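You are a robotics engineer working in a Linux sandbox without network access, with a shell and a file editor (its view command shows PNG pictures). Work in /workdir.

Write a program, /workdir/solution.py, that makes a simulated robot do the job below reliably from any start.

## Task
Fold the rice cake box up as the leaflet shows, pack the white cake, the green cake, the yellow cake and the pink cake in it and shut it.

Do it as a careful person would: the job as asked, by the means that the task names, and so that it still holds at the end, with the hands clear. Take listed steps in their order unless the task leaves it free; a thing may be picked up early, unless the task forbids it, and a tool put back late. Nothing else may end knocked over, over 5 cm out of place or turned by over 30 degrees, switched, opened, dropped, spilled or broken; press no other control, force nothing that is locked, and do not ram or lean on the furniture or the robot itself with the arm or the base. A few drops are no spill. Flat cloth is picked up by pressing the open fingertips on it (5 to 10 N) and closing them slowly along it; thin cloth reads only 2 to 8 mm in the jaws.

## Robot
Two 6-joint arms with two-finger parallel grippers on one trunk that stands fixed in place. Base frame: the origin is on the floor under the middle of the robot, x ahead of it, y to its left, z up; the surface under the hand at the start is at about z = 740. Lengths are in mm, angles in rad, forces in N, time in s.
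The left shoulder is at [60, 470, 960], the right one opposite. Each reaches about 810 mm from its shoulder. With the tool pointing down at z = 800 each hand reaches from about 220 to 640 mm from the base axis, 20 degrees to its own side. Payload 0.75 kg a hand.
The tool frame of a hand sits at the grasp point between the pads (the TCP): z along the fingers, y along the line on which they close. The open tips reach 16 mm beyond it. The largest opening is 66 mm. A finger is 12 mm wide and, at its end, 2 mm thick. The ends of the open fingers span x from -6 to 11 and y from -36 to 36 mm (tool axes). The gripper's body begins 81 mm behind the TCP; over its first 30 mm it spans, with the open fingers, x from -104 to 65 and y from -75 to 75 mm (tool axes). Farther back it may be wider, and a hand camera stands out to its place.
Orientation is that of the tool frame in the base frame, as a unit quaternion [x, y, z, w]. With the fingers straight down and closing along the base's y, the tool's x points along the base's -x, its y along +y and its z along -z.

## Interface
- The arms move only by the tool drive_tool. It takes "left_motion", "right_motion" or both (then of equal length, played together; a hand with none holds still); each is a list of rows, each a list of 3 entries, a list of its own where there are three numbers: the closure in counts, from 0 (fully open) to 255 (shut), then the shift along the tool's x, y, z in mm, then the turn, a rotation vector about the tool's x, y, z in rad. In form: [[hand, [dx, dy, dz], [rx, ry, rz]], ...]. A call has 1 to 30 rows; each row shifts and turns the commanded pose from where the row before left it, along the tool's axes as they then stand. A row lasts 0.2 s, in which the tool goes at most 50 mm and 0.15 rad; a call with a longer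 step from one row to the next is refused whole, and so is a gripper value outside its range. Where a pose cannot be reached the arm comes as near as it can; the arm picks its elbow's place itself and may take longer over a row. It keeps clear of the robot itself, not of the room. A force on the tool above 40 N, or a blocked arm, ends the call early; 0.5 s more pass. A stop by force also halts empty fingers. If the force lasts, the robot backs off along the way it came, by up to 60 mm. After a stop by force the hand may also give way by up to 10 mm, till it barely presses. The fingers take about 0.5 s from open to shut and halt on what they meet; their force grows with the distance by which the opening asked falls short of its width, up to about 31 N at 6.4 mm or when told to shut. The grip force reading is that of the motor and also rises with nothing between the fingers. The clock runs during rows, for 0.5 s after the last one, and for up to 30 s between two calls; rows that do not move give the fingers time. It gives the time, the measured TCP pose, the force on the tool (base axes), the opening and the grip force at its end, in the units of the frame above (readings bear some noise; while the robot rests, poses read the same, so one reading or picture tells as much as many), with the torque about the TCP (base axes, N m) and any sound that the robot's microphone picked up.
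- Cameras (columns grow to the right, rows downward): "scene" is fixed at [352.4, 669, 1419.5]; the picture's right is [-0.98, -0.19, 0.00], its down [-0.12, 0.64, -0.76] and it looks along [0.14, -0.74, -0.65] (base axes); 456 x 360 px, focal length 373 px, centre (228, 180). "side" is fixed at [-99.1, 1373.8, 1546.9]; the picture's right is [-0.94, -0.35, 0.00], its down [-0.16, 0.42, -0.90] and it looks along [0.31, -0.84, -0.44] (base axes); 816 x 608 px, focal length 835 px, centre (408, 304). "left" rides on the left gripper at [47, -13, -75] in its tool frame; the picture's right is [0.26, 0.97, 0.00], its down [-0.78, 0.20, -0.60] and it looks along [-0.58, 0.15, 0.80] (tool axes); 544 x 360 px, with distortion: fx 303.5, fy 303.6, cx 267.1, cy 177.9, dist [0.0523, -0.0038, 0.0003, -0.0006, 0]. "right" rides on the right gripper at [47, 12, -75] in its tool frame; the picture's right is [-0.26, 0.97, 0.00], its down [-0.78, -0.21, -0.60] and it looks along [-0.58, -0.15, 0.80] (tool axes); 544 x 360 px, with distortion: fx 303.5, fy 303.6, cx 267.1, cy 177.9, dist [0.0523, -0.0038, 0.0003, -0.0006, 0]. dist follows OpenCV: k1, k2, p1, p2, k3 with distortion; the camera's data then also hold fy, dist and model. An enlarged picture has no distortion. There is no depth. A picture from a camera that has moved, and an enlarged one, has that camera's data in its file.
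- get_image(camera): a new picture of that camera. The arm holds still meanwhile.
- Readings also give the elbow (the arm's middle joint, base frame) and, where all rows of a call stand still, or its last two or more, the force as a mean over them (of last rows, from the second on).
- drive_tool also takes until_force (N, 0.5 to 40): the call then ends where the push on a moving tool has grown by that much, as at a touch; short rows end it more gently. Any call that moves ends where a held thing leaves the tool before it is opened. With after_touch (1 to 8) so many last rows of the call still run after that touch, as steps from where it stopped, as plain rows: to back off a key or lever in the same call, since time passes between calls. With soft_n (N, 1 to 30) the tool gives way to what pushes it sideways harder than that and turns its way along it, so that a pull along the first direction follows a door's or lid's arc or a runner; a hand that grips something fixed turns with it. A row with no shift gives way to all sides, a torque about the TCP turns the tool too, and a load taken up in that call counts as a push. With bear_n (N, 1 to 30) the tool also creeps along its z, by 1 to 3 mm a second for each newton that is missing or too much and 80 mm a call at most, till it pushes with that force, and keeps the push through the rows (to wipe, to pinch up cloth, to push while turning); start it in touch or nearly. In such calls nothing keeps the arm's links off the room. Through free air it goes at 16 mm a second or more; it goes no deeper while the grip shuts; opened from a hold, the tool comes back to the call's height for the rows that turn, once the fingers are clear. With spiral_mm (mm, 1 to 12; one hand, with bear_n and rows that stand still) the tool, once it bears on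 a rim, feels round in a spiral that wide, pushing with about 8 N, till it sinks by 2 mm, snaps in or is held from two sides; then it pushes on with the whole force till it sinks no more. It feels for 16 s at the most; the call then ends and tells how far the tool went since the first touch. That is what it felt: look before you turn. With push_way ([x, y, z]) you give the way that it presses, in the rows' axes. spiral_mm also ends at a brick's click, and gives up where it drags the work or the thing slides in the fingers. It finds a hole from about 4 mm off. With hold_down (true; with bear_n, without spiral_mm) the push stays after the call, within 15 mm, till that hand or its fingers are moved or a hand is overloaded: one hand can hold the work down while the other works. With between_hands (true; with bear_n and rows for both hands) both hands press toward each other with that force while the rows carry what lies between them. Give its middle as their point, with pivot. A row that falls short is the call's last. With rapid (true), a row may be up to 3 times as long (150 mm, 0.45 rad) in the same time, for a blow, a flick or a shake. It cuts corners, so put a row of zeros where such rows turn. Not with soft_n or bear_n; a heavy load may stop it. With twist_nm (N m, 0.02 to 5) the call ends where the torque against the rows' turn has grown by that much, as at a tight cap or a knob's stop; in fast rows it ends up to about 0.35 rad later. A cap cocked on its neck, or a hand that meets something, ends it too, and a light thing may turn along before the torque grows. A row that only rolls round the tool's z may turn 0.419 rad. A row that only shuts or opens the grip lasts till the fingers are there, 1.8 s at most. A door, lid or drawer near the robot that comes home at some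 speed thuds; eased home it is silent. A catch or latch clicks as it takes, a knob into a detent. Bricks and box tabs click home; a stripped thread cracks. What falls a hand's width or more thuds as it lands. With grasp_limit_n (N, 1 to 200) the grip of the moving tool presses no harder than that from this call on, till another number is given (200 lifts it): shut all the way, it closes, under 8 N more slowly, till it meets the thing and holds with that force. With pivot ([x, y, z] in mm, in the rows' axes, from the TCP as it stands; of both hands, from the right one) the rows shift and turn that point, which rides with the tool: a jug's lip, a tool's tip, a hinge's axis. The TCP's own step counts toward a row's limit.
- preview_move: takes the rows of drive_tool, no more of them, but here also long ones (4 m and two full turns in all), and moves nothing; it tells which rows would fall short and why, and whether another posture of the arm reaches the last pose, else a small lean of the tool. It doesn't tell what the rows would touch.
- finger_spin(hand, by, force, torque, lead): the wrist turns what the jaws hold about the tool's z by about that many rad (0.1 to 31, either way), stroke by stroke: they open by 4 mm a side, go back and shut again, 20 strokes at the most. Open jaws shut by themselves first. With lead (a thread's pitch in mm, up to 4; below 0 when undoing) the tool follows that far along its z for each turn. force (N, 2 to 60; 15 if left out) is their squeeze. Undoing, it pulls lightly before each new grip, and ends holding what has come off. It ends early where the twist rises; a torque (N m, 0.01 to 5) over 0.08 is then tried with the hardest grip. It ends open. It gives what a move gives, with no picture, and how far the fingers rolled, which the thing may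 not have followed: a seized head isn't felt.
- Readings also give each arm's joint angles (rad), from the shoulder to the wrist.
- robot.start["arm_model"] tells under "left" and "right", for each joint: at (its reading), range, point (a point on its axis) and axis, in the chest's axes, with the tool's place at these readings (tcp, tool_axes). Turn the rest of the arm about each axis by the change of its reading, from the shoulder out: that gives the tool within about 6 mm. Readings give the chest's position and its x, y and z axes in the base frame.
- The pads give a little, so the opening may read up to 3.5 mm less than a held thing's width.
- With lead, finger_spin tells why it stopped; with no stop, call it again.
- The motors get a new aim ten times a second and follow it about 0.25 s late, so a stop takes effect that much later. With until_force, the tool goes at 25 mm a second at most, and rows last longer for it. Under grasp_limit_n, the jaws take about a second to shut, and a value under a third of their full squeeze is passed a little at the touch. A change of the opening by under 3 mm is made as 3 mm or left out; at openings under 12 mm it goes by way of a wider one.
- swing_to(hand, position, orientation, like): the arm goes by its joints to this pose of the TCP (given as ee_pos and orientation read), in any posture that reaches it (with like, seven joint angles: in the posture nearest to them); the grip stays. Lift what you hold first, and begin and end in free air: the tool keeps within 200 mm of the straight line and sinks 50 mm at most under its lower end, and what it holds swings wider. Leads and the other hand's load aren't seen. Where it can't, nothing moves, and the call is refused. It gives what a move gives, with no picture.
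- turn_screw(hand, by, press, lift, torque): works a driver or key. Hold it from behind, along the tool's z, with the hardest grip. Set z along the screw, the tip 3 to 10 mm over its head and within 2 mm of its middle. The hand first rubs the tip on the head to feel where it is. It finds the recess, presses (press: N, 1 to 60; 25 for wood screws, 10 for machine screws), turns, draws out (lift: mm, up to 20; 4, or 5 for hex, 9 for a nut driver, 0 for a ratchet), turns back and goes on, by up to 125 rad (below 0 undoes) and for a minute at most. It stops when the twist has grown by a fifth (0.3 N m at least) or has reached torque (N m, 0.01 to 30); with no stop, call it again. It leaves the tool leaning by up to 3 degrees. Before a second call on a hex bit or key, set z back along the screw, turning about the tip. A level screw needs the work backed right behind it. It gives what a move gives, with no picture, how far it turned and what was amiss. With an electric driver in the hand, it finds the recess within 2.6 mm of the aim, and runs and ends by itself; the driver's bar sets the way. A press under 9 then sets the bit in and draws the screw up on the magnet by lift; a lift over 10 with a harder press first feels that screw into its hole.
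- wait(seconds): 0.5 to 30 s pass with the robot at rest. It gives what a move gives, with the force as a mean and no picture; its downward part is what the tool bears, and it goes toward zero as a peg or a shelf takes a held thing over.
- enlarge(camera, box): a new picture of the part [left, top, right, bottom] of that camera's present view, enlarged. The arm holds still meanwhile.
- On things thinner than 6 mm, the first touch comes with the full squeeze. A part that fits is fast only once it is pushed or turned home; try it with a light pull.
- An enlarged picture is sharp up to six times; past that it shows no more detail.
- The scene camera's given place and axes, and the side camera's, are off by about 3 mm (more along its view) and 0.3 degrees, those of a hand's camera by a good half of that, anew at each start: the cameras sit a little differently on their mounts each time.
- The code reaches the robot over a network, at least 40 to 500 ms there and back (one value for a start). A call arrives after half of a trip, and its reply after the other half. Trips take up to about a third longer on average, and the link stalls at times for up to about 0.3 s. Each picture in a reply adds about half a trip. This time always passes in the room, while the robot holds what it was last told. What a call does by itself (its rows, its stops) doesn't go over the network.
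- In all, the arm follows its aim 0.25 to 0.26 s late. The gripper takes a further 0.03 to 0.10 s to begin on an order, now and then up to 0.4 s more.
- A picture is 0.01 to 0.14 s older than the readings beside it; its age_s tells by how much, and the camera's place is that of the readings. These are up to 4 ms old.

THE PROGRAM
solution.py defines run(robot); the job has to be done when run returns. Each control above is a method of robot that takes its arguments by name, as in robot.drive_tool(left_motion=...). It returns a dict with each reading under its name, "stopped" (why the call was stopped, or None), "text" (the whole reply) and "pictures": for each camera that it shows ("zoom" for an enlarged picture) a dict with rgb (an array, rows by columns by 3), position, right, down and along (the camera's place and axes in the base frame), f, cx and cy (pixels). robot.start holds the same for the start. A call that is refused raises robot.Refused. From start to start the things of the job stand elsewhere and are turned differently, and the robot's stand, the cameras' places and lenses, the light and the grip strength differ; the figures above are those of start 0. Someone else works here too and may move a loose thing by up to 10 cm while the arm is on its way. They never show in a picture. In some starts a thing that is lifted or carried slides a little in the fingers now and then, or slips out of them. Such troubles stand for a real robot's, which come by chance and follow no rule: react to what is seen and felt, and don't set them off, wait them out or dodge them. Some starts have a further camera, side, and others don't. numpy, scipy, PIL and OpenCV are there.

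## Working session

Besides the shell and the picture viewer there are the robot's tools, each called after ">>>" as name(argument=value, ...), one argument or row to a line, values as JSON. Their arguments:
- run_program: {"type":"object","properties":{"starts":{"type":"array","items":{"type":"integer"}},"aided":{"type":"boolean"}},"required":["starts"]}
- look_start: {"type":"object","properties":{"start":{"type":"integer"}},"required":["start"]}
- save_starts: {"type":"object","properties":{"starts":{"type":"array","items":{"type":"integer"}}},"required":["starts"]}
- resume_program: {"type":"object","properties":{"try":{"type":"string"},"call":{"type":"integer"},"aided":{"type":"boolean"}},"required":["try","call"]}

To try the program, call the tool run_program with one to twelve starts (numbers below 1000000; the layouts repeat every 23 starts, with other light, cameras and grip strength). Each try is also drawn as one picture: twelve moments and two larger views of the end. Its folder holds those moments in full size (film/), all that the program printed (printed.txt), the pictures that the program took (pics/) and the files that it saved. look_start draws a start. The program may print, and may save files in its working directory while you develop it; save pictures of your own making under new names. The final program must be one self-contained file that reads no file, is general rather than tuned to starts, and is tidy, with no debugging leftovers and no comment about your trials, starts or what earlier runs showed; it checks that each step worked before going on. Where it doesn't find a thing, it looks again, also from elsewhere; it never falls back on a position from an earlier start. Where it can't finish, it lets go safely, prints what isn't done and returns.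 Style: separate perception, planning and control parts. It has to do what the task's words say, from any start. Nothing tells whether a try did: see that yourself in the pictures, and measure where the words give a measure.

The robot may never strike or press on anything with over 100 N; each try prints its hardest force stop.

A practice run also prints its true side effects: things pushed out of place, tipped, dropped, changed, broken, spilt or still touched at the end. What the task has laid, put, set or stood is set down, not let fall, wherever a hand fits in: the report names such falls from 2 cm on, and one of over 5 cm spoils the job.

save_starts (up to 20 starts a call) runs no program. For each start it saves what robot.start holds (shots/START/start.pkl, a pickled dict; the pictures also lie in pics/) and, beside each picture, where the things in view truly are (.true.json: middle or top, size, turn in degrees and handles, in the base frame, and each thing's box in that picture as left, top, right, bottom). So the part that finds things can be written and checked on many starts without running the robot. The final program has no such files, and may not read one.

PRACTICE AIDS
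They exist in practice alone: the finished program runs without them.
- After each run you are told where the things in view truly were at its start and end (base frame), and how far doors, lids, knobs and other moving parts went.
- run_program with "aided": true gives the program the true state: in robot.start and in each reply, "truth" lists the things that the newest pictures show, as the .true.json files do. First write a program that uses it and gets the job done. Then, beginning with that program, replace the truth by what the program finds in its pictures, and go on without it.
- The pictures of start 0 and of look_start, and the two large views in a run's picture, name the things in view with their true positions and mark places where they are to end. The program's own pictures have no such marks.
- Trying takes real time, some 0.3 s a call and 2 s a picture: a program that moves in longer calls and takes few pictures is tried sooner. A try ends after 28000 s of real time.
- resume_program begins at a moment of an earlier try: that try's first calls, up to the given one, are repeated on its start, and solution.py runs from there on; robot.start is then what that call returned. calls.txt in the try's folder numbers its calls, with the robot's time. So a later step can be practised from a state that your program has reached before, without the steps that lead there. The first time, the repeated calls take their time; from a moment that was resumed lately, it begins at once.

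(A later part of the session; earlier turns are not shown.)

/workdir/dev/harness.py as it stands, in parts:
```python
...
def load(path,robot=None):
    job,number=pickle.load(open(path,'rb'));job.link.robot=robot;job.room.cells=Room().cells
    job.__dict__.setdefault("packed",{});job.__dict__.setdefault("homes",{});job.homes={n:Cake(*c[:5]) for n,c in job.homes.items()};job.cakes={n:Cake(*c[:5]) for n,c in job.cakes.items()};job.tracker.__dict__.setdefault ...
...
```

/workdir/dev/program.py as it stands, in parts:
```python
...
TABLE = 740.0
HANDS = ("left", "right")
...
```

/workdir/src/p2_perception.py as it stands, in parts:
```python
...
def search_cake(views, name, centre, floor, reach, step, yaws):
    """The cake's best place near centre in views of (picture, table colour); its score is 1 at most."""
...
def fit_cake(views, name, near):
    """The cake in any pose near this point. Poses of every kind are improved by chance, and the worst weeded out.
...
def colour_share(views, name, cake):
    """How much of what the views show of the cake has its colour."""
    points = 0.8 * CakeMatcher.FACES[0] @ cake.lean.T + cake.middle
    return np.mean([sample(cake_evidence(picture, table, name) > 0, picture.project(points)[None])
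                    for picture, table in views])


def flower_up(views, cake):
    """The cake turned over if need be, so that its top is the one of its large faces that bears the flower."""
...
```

```bash
cd /workdir; sed -n 365,470p runs/097_start132/log.txt | cut -c1-240 | grep -v "^[0-9]* cake" | head -70; sed -n 240,280p runs/097_start133/log.txt | cut -c1-200
```

```text
1023 DROP yellow 95.0 [-52 -73 87]
1029 look lr 250/298 [339 109 70] err[2.0 -3.0 0.0] Fl=70 beL=88(89)
1032 look lr 397/499 [339 110 70] err[2.0 -2.0 0.0]
1043 look rSC 142/185 [338 110 70] err[1.0 -2.0 0.0]
1046 look rSC 138/184 [338 110 70] err[1.0 -2.0 0.0]
1051 look rSC 208/250 [338 110 70] err[1.0 -2.0 0.0]
1053 EXAM yellow 379 50 f10 s0.51 tilt87 err [1.0 -1.0 -2.0] t90 inbox
1055 RIGHT l w30 p-48>36 m2 tilt90
1056 SIGHT [0.0 0.0 0.0] err[1.0 -1.0 -2.0]
1059 gripped l A/B [16.4 -12.6 9.9] [-11.5 18.5 12.1] gap 41.8 F [3.6 -1.0 3.6] q [35, 60, 60, 47, 82, 63] 5.2
1064 look lr 383/502,382/502 [329 114 67] err[3.0 -2.0 1.0]
1075 look rSC 154/201 [327 114 67] err[1.0 -2.0 1.0]
1078 look rSC 152/192 [327 113 66] err[1.0 -3.0 0.0]
1083 look rSC 219/252 [328 114 67] err[2.0 -2.0 1.0]
1085 EXAM yellow 365 50 f11 s0.51 tilt92 err [2.0 -3.0 -1.0] t90 inbox
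1087 RIGHT l w30 p-48>36 m-3 tilt90
1088 SIGHT [1.0 1.0 -1.0] err[3.0 -2.0 -2.0]
1091 gripped l A/B [11.7 -17.5 10.9] [-14.2 16.4 9.8] gap 42.7 F [1.0 -0.1 2.1] q [36, 58, 65, 47, 80, 56] 4.5
1096 look lr 408/531,404/531 [321 119 61] err[3.0 -3.0 0.0]
1107 look rSC 150/198 [319 119 61] err[1.0 -3.0 -0.0]
1110 look rSC 164/212 [319 119 61] err[1.0 -3.0 -0.0]
1115 look rSC 200/238 [319 119 61] err[1.0 -3.0 -0.0]
1117 EXAM yellow 353 53 f12 s0.50 tilt92 err [3.0 -2.0 0.0] t90 inbox
1119 RIGHT l w30 p-48>36 m-1 tilt90
1120 SIGHT [2.0 1.0 -2.0] err[5.0 -0.0 -2.0]
1123 gripped l A/B [12.4 -16.2 10.2] [-12.5 17.3 9.0] gap 41.8 F [4.1 -0.9 2.5] q [36, 56, 69, 47, 79, 54] 2.4
1128 look lr 392/526 [315 124 59] err[3.0 -3.0 -0.0]
1139 look rSC 177/230 [313 124 58] err[1.0 -3.0 -1.0]
1142 look rSC 173/208 [313 124 58] err[1.0 -3.0 -1.0]
1147 look rSC 206/250 [313 124 58] err[1.0 -3.0 -1.0]
1149 EXAM yellow 345 56 f13 s0.49 tilt92 err [4.0 -1.0 1.0] t90 inbox
1151 RIGHT l w30 p-48>36 m3 tilt90
1152 SIGHT [2.0 1.0 -2.0] err[6.0 -0.0 -1.0]
1155 gripped l A/B [12.7 -17.7 11.1] [-12.1 16.1 9.5] gap 41.9 F [1.0 -1.1 1.5] q [37, 55, 72, 48, 78, 52] 3.4
1160 look lr 381/494 [310 127 57] err[3.0 -4.0 -0.0] wR=95(95)
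1171 look rSC 176/232 [308 129 57] err[1.0 -2.0 -0.0]
1174 look rSC 180/220 [308 128 57] err[1.0 -3.0 -0.0]
1179 look rSC 194/248 [308 128 57] err[1.0 -3.0 -0.0]
1181 EXAM yellow 340 59 f12 s0.49 tilt93 err [5.0 -1.0 -0.0] t90 inbox
1183 RIGHT l w30 p-48>36 m2 tilt90
1184 SIGHT [0.0 2.0 -1.0] err[5.0 1.0 -1.0]
1187 gripped l A/B [8.9 -15.2 13.4] [-11.9 14.7 11.9] gap 36.5 F [0.1 0.7 2.2] q [37, 54, 74, 48, 78, 51] 5.4
1192 look lr 374/492,380/494 [313 138 48] err[2.0 -3.0 1.0] B=24(25)
1203 look rSC 248/296 [312 139 47] err[1.0 -2.0 0.0] T=82(85) I=99(94)
1206 look rSC 199/236 [312 140 47] err[1.0 -1.0 0.0] T=82(85) I=99(94)
1211 look rSC 214/255 [313 139 48] err[2.0 -2.0 1.0] T=82(85) I=99(94)
1213 EXAM yellow 336 62 f10 s0.48 tilt95 err [7.0 0.0 -2.0] t90 inbox
1215 RIGHT l w30 p-36>36 m5 tilt90
1216 SIGHT [0.0 0.0 0.0] err[7.0 0.0 -2.0]
1219 gripped l A/B [9.9 -11.7 9.1] [-12.4 13.8 6.6] gap 34.0 F [5.7 -2.0 1.5] q [40, 45, 87, 43, 61, 56] 4.7
1221 gripped l A/B [9.9 -11.9 63] [-11.6 13.2 60] gap 33.1 F [0.1 1.6 -5.3] q [41, 39, 86, 41, 66, 61] 2.5
1228 LOST lr 13/520 [313 139 48] err[-67 141 44] tilt6 T=82(85) I=99(94) B=24(29) beL=89(83)
1230 LOST lrSCSI 214/828,195/816 [389 -0.6 -4.4] err[9.0 1.0 -8.0] tilt6 T=82(85) I=99(94) B=24(29) beL=89(83)
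1232 LOST lr 9/522 [313 139 48] err[-67 141 44] tilt6 T=82(85) I=99(94) B=24(29) beL=89(83)
1234 LOST lrSCSI 221/814,221/832 [389 -0.6 -4.4] err[9.0 1.0 -8.0] tilt6 T=82(85) I=99(94) B=24(29) beL=89(83)
1238 LOST lr 9/496 [313 139 48] err[-67 141 44] tilt6 T=82(85) I=99(94) B=24(29)
1240 LOST lrSCSI 111/872,136/869 [385 27.4 -8.4] err[5.0 29.0 -12.0] tilt6 T=82(85) I=99(94) B=24(29)
1240 TROUBLE the box cannot be found
1243 LOST lr 10/489 [313 139 48] err[-67 141 44] tilt6 T=82(85) I=99(94) B=24(29)
1245 LOST lrSCSI 240/866,243/860 [381 11.4 -4.4] err[1.0 13.0 -8.0] tilt6 T=82(85) I=99(94) B=24(29)
1248 LOST lr 9/503 [313 139 48] err[-67 141 44] tilt6 T=82(85) I=99(94) B=24(29) beL=89(83)
1250 LOST lrSCSI 232/838,215/828 [389 -0.6 -4.4] err[9.0 1.0 -8.0] tilt6 T=82(85) I=99(94) B=24(29) beL=89(83)
1254 LOST lr 10/483 [313 139 48] err[-67 141 44] tilt6 T=82(85) I=99(94) B=24(29)
1256 LOST lrSCSI 120/840 [389 31 -8.4] err[9.0 33 -12.0] tilt6 T=82(85) I=99(94) B=24(29)
1256 TROUBLE the box cannot be found
1256 GIVEN UP the box cannot be found
707 gripped l A/B [-24.0 -0.4 8.9] [25.9 -0.1 8.9] gap 49.9 F [-0.7 2.5 0.4] q [62, 63, 43, 13, 62, -43] 2.9
709 DROP white 142.0 [-69 -59 82]
715 look lr 279/342 [328 194 59] err[4.0 0.0 0.0]
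718 look lr 387/482 [327 194 59] err[3.0 0.0 0.0]
725 cake white 5 110 none true [344.0, 141.0, 768.0] -163.0 t90
725 cake white 5 110 360 115 y-33 f3 s0.41 err 16 -26 -10 y40 t90
725 cake white 5 110 360 115 y57 f3 s0.41 err 16 -26 -10 y40 t90
725 cake white 5 420 360 115 y-33 f3 s0.41 err 16 -26 -10 y40 t90
730 look rSC 180/356 [327 193 59] err[3.0 -1.0 0.0]
733 look rSC 179/326 [327 193 59] err[3.0 -1.0 0.0]
738 look rSC 303/382 [328 193 60] err[4.0 -1.0 1.0] beL=86(87)
740 EXAM white none true [344.0, 141.0, 768.0] t90 near[360 115 758] 
748 cake white 5 110 406 -85 y3 f12 s0.43 err 62 -226 -1 y-14 t90
748 cake white 5 110 362 125 y-21 f3 s0.72 err 18 -16 -10 y-38 t90
748 cake white 5 110 362 125 y69 f3 s0.72 err 18 -16 -10 y-38 t90
748 cake white 5 420 362 125 y-21 f3 s0.72 err 18 -16 -10 y-38 t90
751 look rSC 175/280 [327 193 59] err[3.0 -1.0 0.0]
754 look rSC 182/296 [327 193 59] err[3.0 -1.0 0.0]
759 look rSC 210/267 [327 193 59] err[3.0 -1.0 0.0]
761 EXAM white none true [344.0, 141.0, 768.0] t90 near[406 -85 767] 
761 TROUBLE the white cake cannot be found
766 look lr 180/212 [327 194 59] err[3.0 -0.0 0.0]
773 cake white 5 110 408 -83 y3 f12 s0.39 err 64 -224 -1 y-14 t90
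773 cake white 5 110 363 128 y-12 f3 s0.42 err 19 -13 -10 y-29 t90
773 cake white 5 110 361 116 y57 f3 s0.43 err 17 -25 -10 y40 t90
773 cake white 5 420 363 128 y-12 f3 s0.42 err 19 -13 -10 y-29 t90
778 look rSC 184/360 [327 193 59] err[3.0 -1.0 0.0]
781 look rSC 189/347 [327 193 59] err[3.0 -1.0 0.0] L=2(-1)
786 look rSC 303/379 [328 193 60] err[4.0 -1.0 1.0]
788 EXAM white none true [344.0, 141.0, 768.0] t90 near[361 116 758] 
792 look rSC 174/264 [327 193 59] err[3.0 -1.0 0.0]
795 look rSC 186/298 [327 193 59] err[3.0 -1.0 0.0] beR=84
800 look rSC 214/268 [327 193 59] err[3.0 -1.0 0.0] beR=82(86)
802 EXAM white none true [344.0, 141.0, 768.0] t90 near[408 -83 767] 
810 cake white 5 110 407 -85 y3 f12 s0.44 err 63 -226 -1 y-14 t90
810 cake white 5 110 362 128 y-21 f3 s0.75 err 18 -13 -10 y-38 t90
810 cake white 5 110 363 128 y69 f3 s0.73 err 19 -13 -10 y-38 t90
810 cake white 5 420 362 128 y-21 f3 s0.75 err 18 -13 -10 y-38 t90
810 TROUBLE the white cake cannot be found
813 GIVEN UP the white cake cannot be found
```

```bash
cd /workdir; python3 - <<'E'
import sys,pickle;sys.path.insert(0,'dev')
import cv2,numpy as np
import harness
from harness import *
v,truth,frames,name,near=pickle.load(open('runs/097_start133/exam_0740.pkl','rb'))
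a=np.hstack([p.rgb for p,_ in v[:3]])
b=cv2.imread('runs/097_start132/exam_1053.jpg')
c=cv2.imread('runs/097_start132/exam_1213.jpg')
cv2.imwrite('/tmp/m.png',np.vstack([a[...,::-1],b,c]))
steep=[x for x in v if x[0].name in HANDS]
n=search_cake(steep,name,near,TABLE+20,90,3.0,(0,30,60));print(n)
k=flower_up(v,fit_cake(v,name,n.middle));print(k,colour_share(steep,name,k),truth['white'])
E
```

```text
Cake(x=np.float64(354.49980226210937), y=np.float64(121.20010251876226), yaw=0, floor=760.0, score=np.float32(0.6596982), askew=False, lean=array([[1., 0., 0.],
       [0., 1., 0.],
       [0., 0., 1.]]))
Cake(x=np.float64(353.19943595175846), y=np.float64(128.1430305024454), yaw=0.0, floor=np.float64(753.8586633907992), score=np.float64(0.3754024936361996), askew=True, lean=array([[ 2.86918675e-02, -9.93769046e-01,  1.07702645e-01],
       [-3.75545837e-03,  1.07639076e-01,  9.94182944e-01],
       [-9.99581249e-01, -2.89294381e-02, -6.43692167e-04]])) 0.7718898 {'name': 'white cake', 'centre': [344.0, 141.0, 768.0], 'size': [50.0, 48.0, 30.0], 'yaw': -163.0, 'tilt': 90, 'foot_top_z': [743.0, 793.0]}
```

View /tmp/m.png

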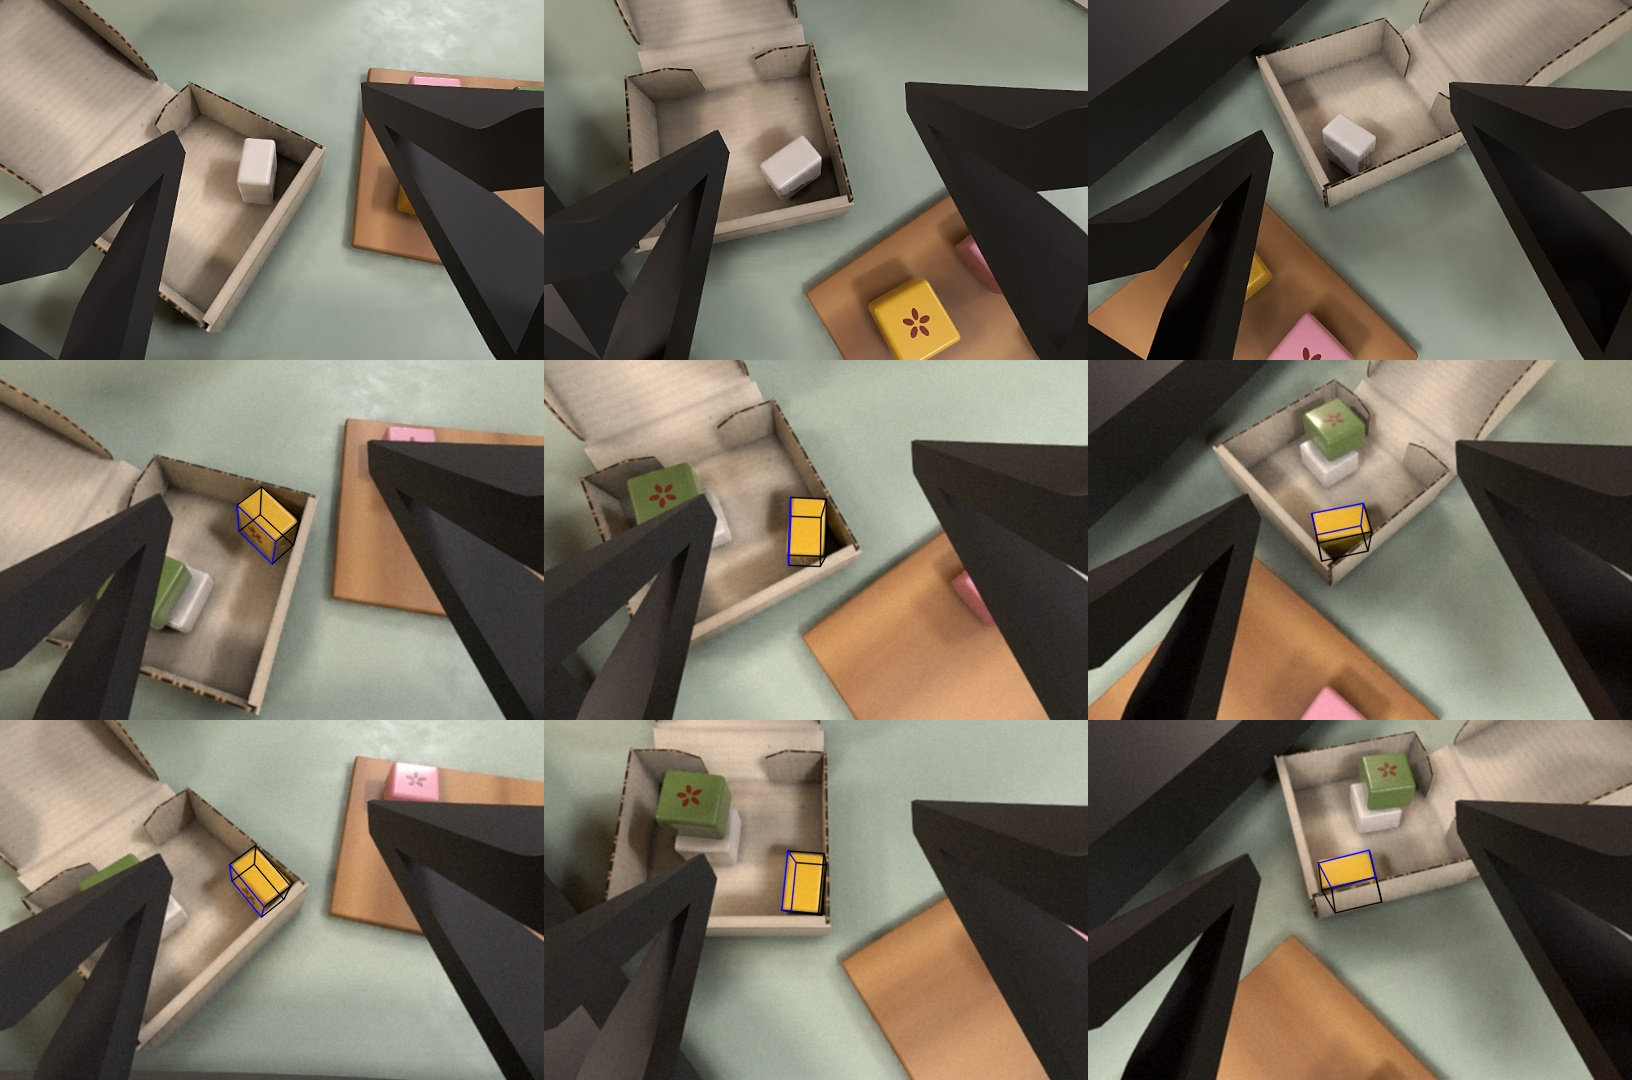

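```bash
cd /workdir; sed -n 268,364p runs/097_start132/log.txt | cut -c1-200 | grep -v "cake green 5"
```

```text
764 look rSC 87/118 [343 109 72] err[1.0 -2.0 -0.0]
766 EXAM white 338 -169 f12 s0.75 flat err [1.0 -3.0 0.0] t0 
768 cake white 1 40 338 -168 y-12 f12 s0.89 err 1 -2 0 y0 t0
771 gripped r A/B [22.6 2.1 13.0] [-27.3 2.2 13.3] gap 49.9 F [2.0 -1.1 2.4] q [62, 29, 117, -53, 40, 125] 4.0
775 look lr 234/336 [343 109 72] err[1.0 -2.0 -0.0]
782 look lr 258/369 [338 109 71] err[2.0 -2.0 1.0]
784 cake white 2 40 321 148 y72 f3 s0.68 err 3 -5 0 y-1 t0
784 ===== 19 packing the green cake t=1562 cpu=130
786 look lr 258/372 [338 109 71] err[2.0 -2.0 1.0]
789 cake green 1 140 435 -194 y-6 f12 s0.96 err 2 -2 0 y0 t0
793 cake green 1 40 none true [433.0, -191.0, 767.0] -6.0 t0
795 look lr 206/240 [338 109 71] err[2.0 -2.0 1.0]
799 cake green 1 140 435 -194 y-6 f12 s0.96 err 2 -2 0 y0 t0
803 cake green 1 40 none true [433.0, -191.0, 767.0] -6.0 t0
805 look lr 202/242 [338 109 70] err[2.0 -2.0 0.0]
809 cake green 1 140 435 -194 y-6 f12 s0.96 err 2 -2 0 y0 t0
813 cake green 1 40 none true [433.0, -191.0, 767.0] -6.0 t0
816 gripped r A/B [-25.7 -2.3 11.0] [24.1 -2.7 11.2] gap 49.9 F [0.5 1.1 3.4] q [41, 47, 75, -8, 74, 145] 3.6
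818 DROP green 71.4 [-67 -26.1 85]
824 look lr 301/356 [338 109 71] err[2.0 -2.0 1.0]
826 look lr 304/358 [338 109 71] err[2.0 -2.0 1.0]
840 look rSC 134/170 [337 109 70] err[1.0 -2.0 0.0]
843 look rSC 159/185 [338 109 70] err[2.0 -2.0 0.0]
848 look rSC 186/220 [338 109 71] err[2.0 -2.0 1.0]
848 cake white 3 25 321 148 y75 f3 s0.79 err 3 -5 0 y2 t0
850 EXAM green 352 63 f12 s0.53 tilt91 err [2.0 -1.0 -0.0] t90 inbox
852 RIGHT l w49 p12>-48 m4 tilt31
853 SIGHT [1.0 -1.0 -0.0] err[3.0 -2.0 -0.0]
856 gripped l A/B [22.2 -10.3 10.3] [-20.9 14.8 10.4] gap 49.9 F [-0.3 1.1 2.7] q [58, 47, 73, -11, 68, 125] 3.3
858 gripped l A/B [22.0 -11.9 61] [-21.1 13.3 62] gap 49.9 F [1.2 -1.3 -4.1] q [58, 42, 71, -11, 75, 123] 3.6
865 look lr 386/496 [338 108 70] err[2.0 -3.0 0.0]
877 look rSC 107/152 [338 109 71] err[2.0 -2.0 1.0]
880 look rSC 115/141 [338 109 71] err[2.0 -2.0 1.0]
884 look rSC 81/111 [338 109 70] err[2.0 -2.0 0.0]
884 cake white 3 25 314 121 y-15 f3 s0.60 err -4 -32 0 y2 t0
886 EXAM green 338 -161 f12 s0.91 tilt178 err [2.0 -3.0 0.0] t180 
888 RIGHT r w49 p36>-48 m6 tilt94
889 SIGHT [0.0 0.0 0.0] err[2.0 -3.0 0.0]
892 gripped r A/B [-4.8 23.7 14.1] [3.5 -23.4 14.9] gap 47.9 F [3.7 2.5 -0.5] q [38, 50, 73, 22, 90, -155] 3.7
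894 STOP stopped in row 1 (right hand): the held thing left the tool; the commanded pose is now the measured one [[1.0, -0.0, -1.0], [-3.0, -3.0, -0.0]]
895 gripped r A/B [2.7 1.7 63] [2.7 1.7 63] gap 0.0 F [2.3 1.7 -1.7] q [38, 45, 72, 22, 94, -153] 6.3
897 look lr 208/242 [338 109 70] err[2.0 -2.0 0.0] beL=87(89)
910 look rSC 98/145 [337 109 70] err[1.0 -2.0 0.0] wR=97(96)
913 look rSC 118/142 [338 109 71] err[2.0 -2.0 1.0]
917 look rSC 82/108 [337 109 70] err[1.0 -2.0 0.0]
917 cake white 3 25 314 120 y-15 f3 s0.54 err -4 -33 0 y2 t0
919 EXAM green 345 -159 f12 s0.91 tilt178 err [1.0 -2.0 -0.0] t180 
920 RIGHT r w49 p-36>48 m6 tilt97
921 SIGHT [0.0 0.0 0.0] err[1.0 -2.0 -0.0]
924 gripped r A/B [25.9 2.8 12.7] [-23.6 -3.3 11.4] gap 49.9 F [2.3 3.5 4.2] q [57, 48, 77, -17, 84, -29] 3.0
926 gripped r A/B [25.0 2.7 62] [-24.5 -3.5 61] gap 49.9 F [1.2 2.6 -2.9] q [57, 43, 77, -17, 89, -32] 4.2
932 look lr 234/288 [338 110 70] err[2.0 -1.0 0.0]
945 look rSC 91/138 [337 109 70] err[1.0 -2.0 0.0] beL=86(89)
948 look rSC 124/160 [338 109 71] err[2.0 -2.0 1.0] beL=86(89)
952 look rSC 110/129 [338 109 70] err[2.0 -2.0 0.0] beL=86(89)
952 cake white 3 25 none true [318.0, 153.0, 758.0] -17.0 t0
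954 EXAM green 346 -170 f20 s0.82 tilt91 err [2.0 -3.0 -1.0] t90 
955 RIGHT r w49 p36>-48 m6 tilt7
956 SIGHT [0.0 1.0 -0.0] err[2.0 -1.0 -1.0]
959 gripped r A/B [2.4 -22.3 14.1] [3.6 27.6 13.6] gap 49.9 F [-2.4 -3.3 2.8] q [61, 27, 121, -63, 35, 124] 3.6
961 gripped r A/B [2.1 -24.8 64] [3.7 25.0 64] gap 49.9 F [0.4 -0.9 -4.8] q [61, 18, 121, -53, 39, 111] 3.9
968 look lr 208/254 [338 110 70] err[2.0 -1.0 0.0]
980 look rSC 100/143 [337 109 70] err[1.0 -2.0 0.0] beL=86(89)
983 look rSC 134/166 [338 109 71] err[2.0 -2.0 1.0] beL=86(89)
987 look rSC 82/112 [338 109 70] err[2.0 -2.0 0.0] beL=86(89)
987 cake white 3 25 none true [318.0, 153.0, 758.0] -17.0 t0
989 EXAM green 337 -167 f12 s0.88 flat err [2.0 -3.0 -0.0] t0 
991 cake green 1 40 337 -167 y27 f12 s0.92 err 2 -3 -0 y-1 t0
994 gripped r A/B [1.6 -26.5 11.1] [1.7 23.4 11.0] gap 49.9 F [-1.6 0.8 3.1] q [60, 41, 91, -24, 71, 141] 3.7
999 look lr 243/326 [337 109 70] err[1.0 -2.0 0.0] beL=85(89)
1006 look lr 248/354 [338 109 70] err[1.0 -3.0 0.0] beL=85(89)
1008 cake green 2 40 327 150 y45 f3 s0.55 err 10 3 -30 y-18 t0
1008 ===== 20 packing the yellow cake t=2152 cpu=175
1010 look lr 254/364 [338 110 70] err[1.0 -2.0 0.0] beL=85(89)
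1013 cake yellow 1 140 361 -80 y-18 f12 s0.92 err 2 -2 0 y0 t0
1018 cake yellow 1 40 359 -80 y72 f12 s0.64 err 0 -2 0 y0 t0
1021 gripped l A/B [2.6 -24.0 12.6] [2.6 23.9 12.6] gap 47.9 F [-0.2 -0.4 2.3] q [66, 60, 49, -18, 61, 58] 4.2
```

```bash
cd /workdir; grep -n "def free_slot" -B12 -A22 src/p3_planning.py; grep -n "class Place" -A45 src/p3_planning.py; grep -n "def lay_down" -A22 src/p4_control.py; grep -n "def closes_on" -A18 src/p4_control.py
```

```text
320-        self.keys = {hand: self.way_in + [carried(self.way_in[-1], move) for move in moves]
321-                     + [carried(self.way_in[0], moves[-1])]}
322-
323-
324-GRIP_HEIGHT = 13.0
325-SLOTS = np.array([(38, 34.5), (-24, 34.5), (38, -34.5), (-24, -34.5)])
326-
327-
328-def nearest_slot(place):
329-    return int(np.linalg.norm(SLOTS - place, axis=1).argmin())
330-
331-
332:def free_slot(taken):
333-    """The next slot that is empty, moved away from any of the cakes at these places that crowds it."""
334-    slot = np.delete(SLOTS, [nearest_slot(place) for place in taken], axis=0)[0]
335-    for place in taken:
336-        apart, wanted = slot - place, SLOTS[0] - SLOTS[3]
337-        axis = int(np.argmax(np.abs(apart) / wanted))
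338-        slot[axis] += np.sign(apart[axis]) * max(0, wanted[axis] - 2 - abs(apart[axis]))
339-    return np.clip(slot, (-33, -45), (45, 45))
340-
341-
342-def cake_grip(centre, across, pitch):
343-    """Open jaws round a cake whose underside has this middle. They close along across, and lean forward by pitch."""
344-    ahead = unit(np.cross(across, UP))
345-    return Aim(centre + GRIP_HEIGHT * UP, axes(ahead * sind(pitch) - np.cross(ahead, across) * cosd(pitch), across))
346-
347-
348-class Pick(Way):
349-    """A hand takes a cake by two opposite faces, which are width apart; the aims are in the cake's frame."""
350-
351-    flips = bends = (1,)
352-    SIDES, PITCHES = np.array([V, -U, -V, U]), (6, 13, 20, 27, 34, 41)
353-
354-    def __init__(self, hand, across, pitch, width=CAKE_SIZE[0]):
364:class Place(Way):
365-    """The hand that has picked a cake sets it into its slot, leaning no more than the front wall allows."""
366-
367-    flips = bends = (1,)
368-
369-    @classmethod
370-    def ways(cls, slot, picks, angles):
371-        """The ways that lean about as much as one of these picks, so that the cake comes down nearly level."""
372-        ways = []
373-        for hand, pitch in itertools.product(HANDS, (13, 20, 27, 33)):
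374-            alike = [pick for pick in picks if pick.hand == hand and abs(pick.pitch - pitch) <= 14]
375-            if alike:
376-                ways.append(cls(slot, pitch, min(alike, key=lambda pick: abs(pick.pitch - pitch))))
377-        return ways
378-
379-    def __init__(self, slot, pitch, pick):
380-        self.slot, self.pitch, self.pick = slot, pitch, pick
381-        self.effort = abs(pitch - 20) / 4 + abs(pitch - pick.pitch) / 2
382-        self.keys = {pick.hand: [self.aim(66), self.aim(0)]}
383-
384-    def aim(self, height):
385-        return cake_grip(vec(*self.slot, CARD + height), V, self.pitch)._replace(gap=0.0)
386-
387-
388-class Closing(Way):
389-    """The left hand folds the lid forward from behind, while the right stops the box.
390-
391-    Then the right comes down astride the flap's crease: its back finger lowers the lid, and the
392-    flap folds in against its front finger.
393-    """
394-
395-    flips, headings = (1,), (45, 75)
396-    PITCH, ASIDE = 50.0, 28.0
397-
398-    @classmethod
399-    def ways(cls, angles):
400-        return [cls(angles["back"], angles["lid"])]
401-
402-    def __init__(self, back, lid):
403-        stages = np.linspace((back, lid), (75, 0), 5) if back + lid < 75 else [(back, lid)]
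404-        start = self.corner(back, lid) if back + lid < 75 else self.lid_point(back, lid, 120)
405-        self.behind = [self.pusher(start + shift) for shift in (vec(40, 90), vec(28, 0))]
406-        self.raising = [self.pusher(self.corner(*stage)) for stage in stages[1:]]
407-        self.raising += [self.on_lid(68, 22, 120), self.on_lid(70, 22, 44)]
408-        self.folding = [self.on_lid(*stage) for stage in ((82, 26, 44), (90, 32, 45), (91, 45, 48))]
409-        self.away = [shifted(self.backing(0), shift) for shift in (vec(20, 0, 15), vec(100, 0, 90))]
148:    def lay_down(self, aim):
149-        """Lowers what the hand holds to this aim, lets go of it, and draws the fingers back along themselves."""
150-        self.go(aim, step=5, laden=True)
151-        self.grip(self.gap + 7)
152-        self.go(backed(self.aim, 20), backed(self.aim, 85), step=15, learn=0.6)
153-
154-    def drag(self, path):
155-        """Bears on the card under the fingertips and takes it along the path."""
156-        pulls = 3.5 * unit(np.diff([aim.tip for aim in path], axis=0))
157-        self.go(*path[:1] * 7, *[aim._replace(load=np.r_[pull, 0, 0, 0]) for aim, pull in zip(path[1:], pulls)],
158-                step=21, ramp=8, hold=1, bear_n=8)
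159-        self.servo = self.at_rest(self.servo.gap)
160-
161-    def swing(self, q):
162-        tool = self.arm.forward(q)
163-        self.link.call("swing_to", hand=self.name, position=tool[:3, 3].tolist(), like=np.insert(q, 2, 0).tolist(),
164-                       orientation=Rotation.from_matrix(tool[:3, :3]).as_quat().tolist())
165-        self.servo = self.at_rest(self.servo.gap)
166-
167-
168-def subdivide(paths, step, spin, ramp):
169-    """The paths in rows of equal count, no row going or turning or pressing on by more than is given."""
170-    rows, last = {hand: [] for hand in paths}, {hand: hand.aim for hand in paths}
131:    def closes_on(self, *widths):
132-        """Shuts the fingers gently; tells whether something of one of these widths is between them."""
133-        self.grip(0.0, 8, grasp_limit_n=3)
134-        return self.holds(*widths)
135-
136-    def pinch(self, way_in):
137-        """Comes down round a standing panel and takes it."""
138-        self.go(way_in[-2], learn=0.8)
139-        self.go(way_in[-1], step=15, learn=0.6)
140-        self.grip(0.0, grasp_limit_n=FULL_SQUEEZE)
141-
142-    def release(self, gap=40.0, distance=60.0):
143-        """Stops pressing, lets go, and draws the fingers back along themselves."""
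144-        self.servo = self.servo._replace(load=np.zeros(6))
145-        self.grip(max(gap, self.servo.gap), 2)
146-        self.go(backed(self.aim, distance), learn=0.6, grasp_limit_n=FULL_SQUEEZE)
147-
148-    def lay_down(self, aim):
149-        """Lowers what the hand holds to this aim, lets go of it, and draws the fingers back along themselves."""
```

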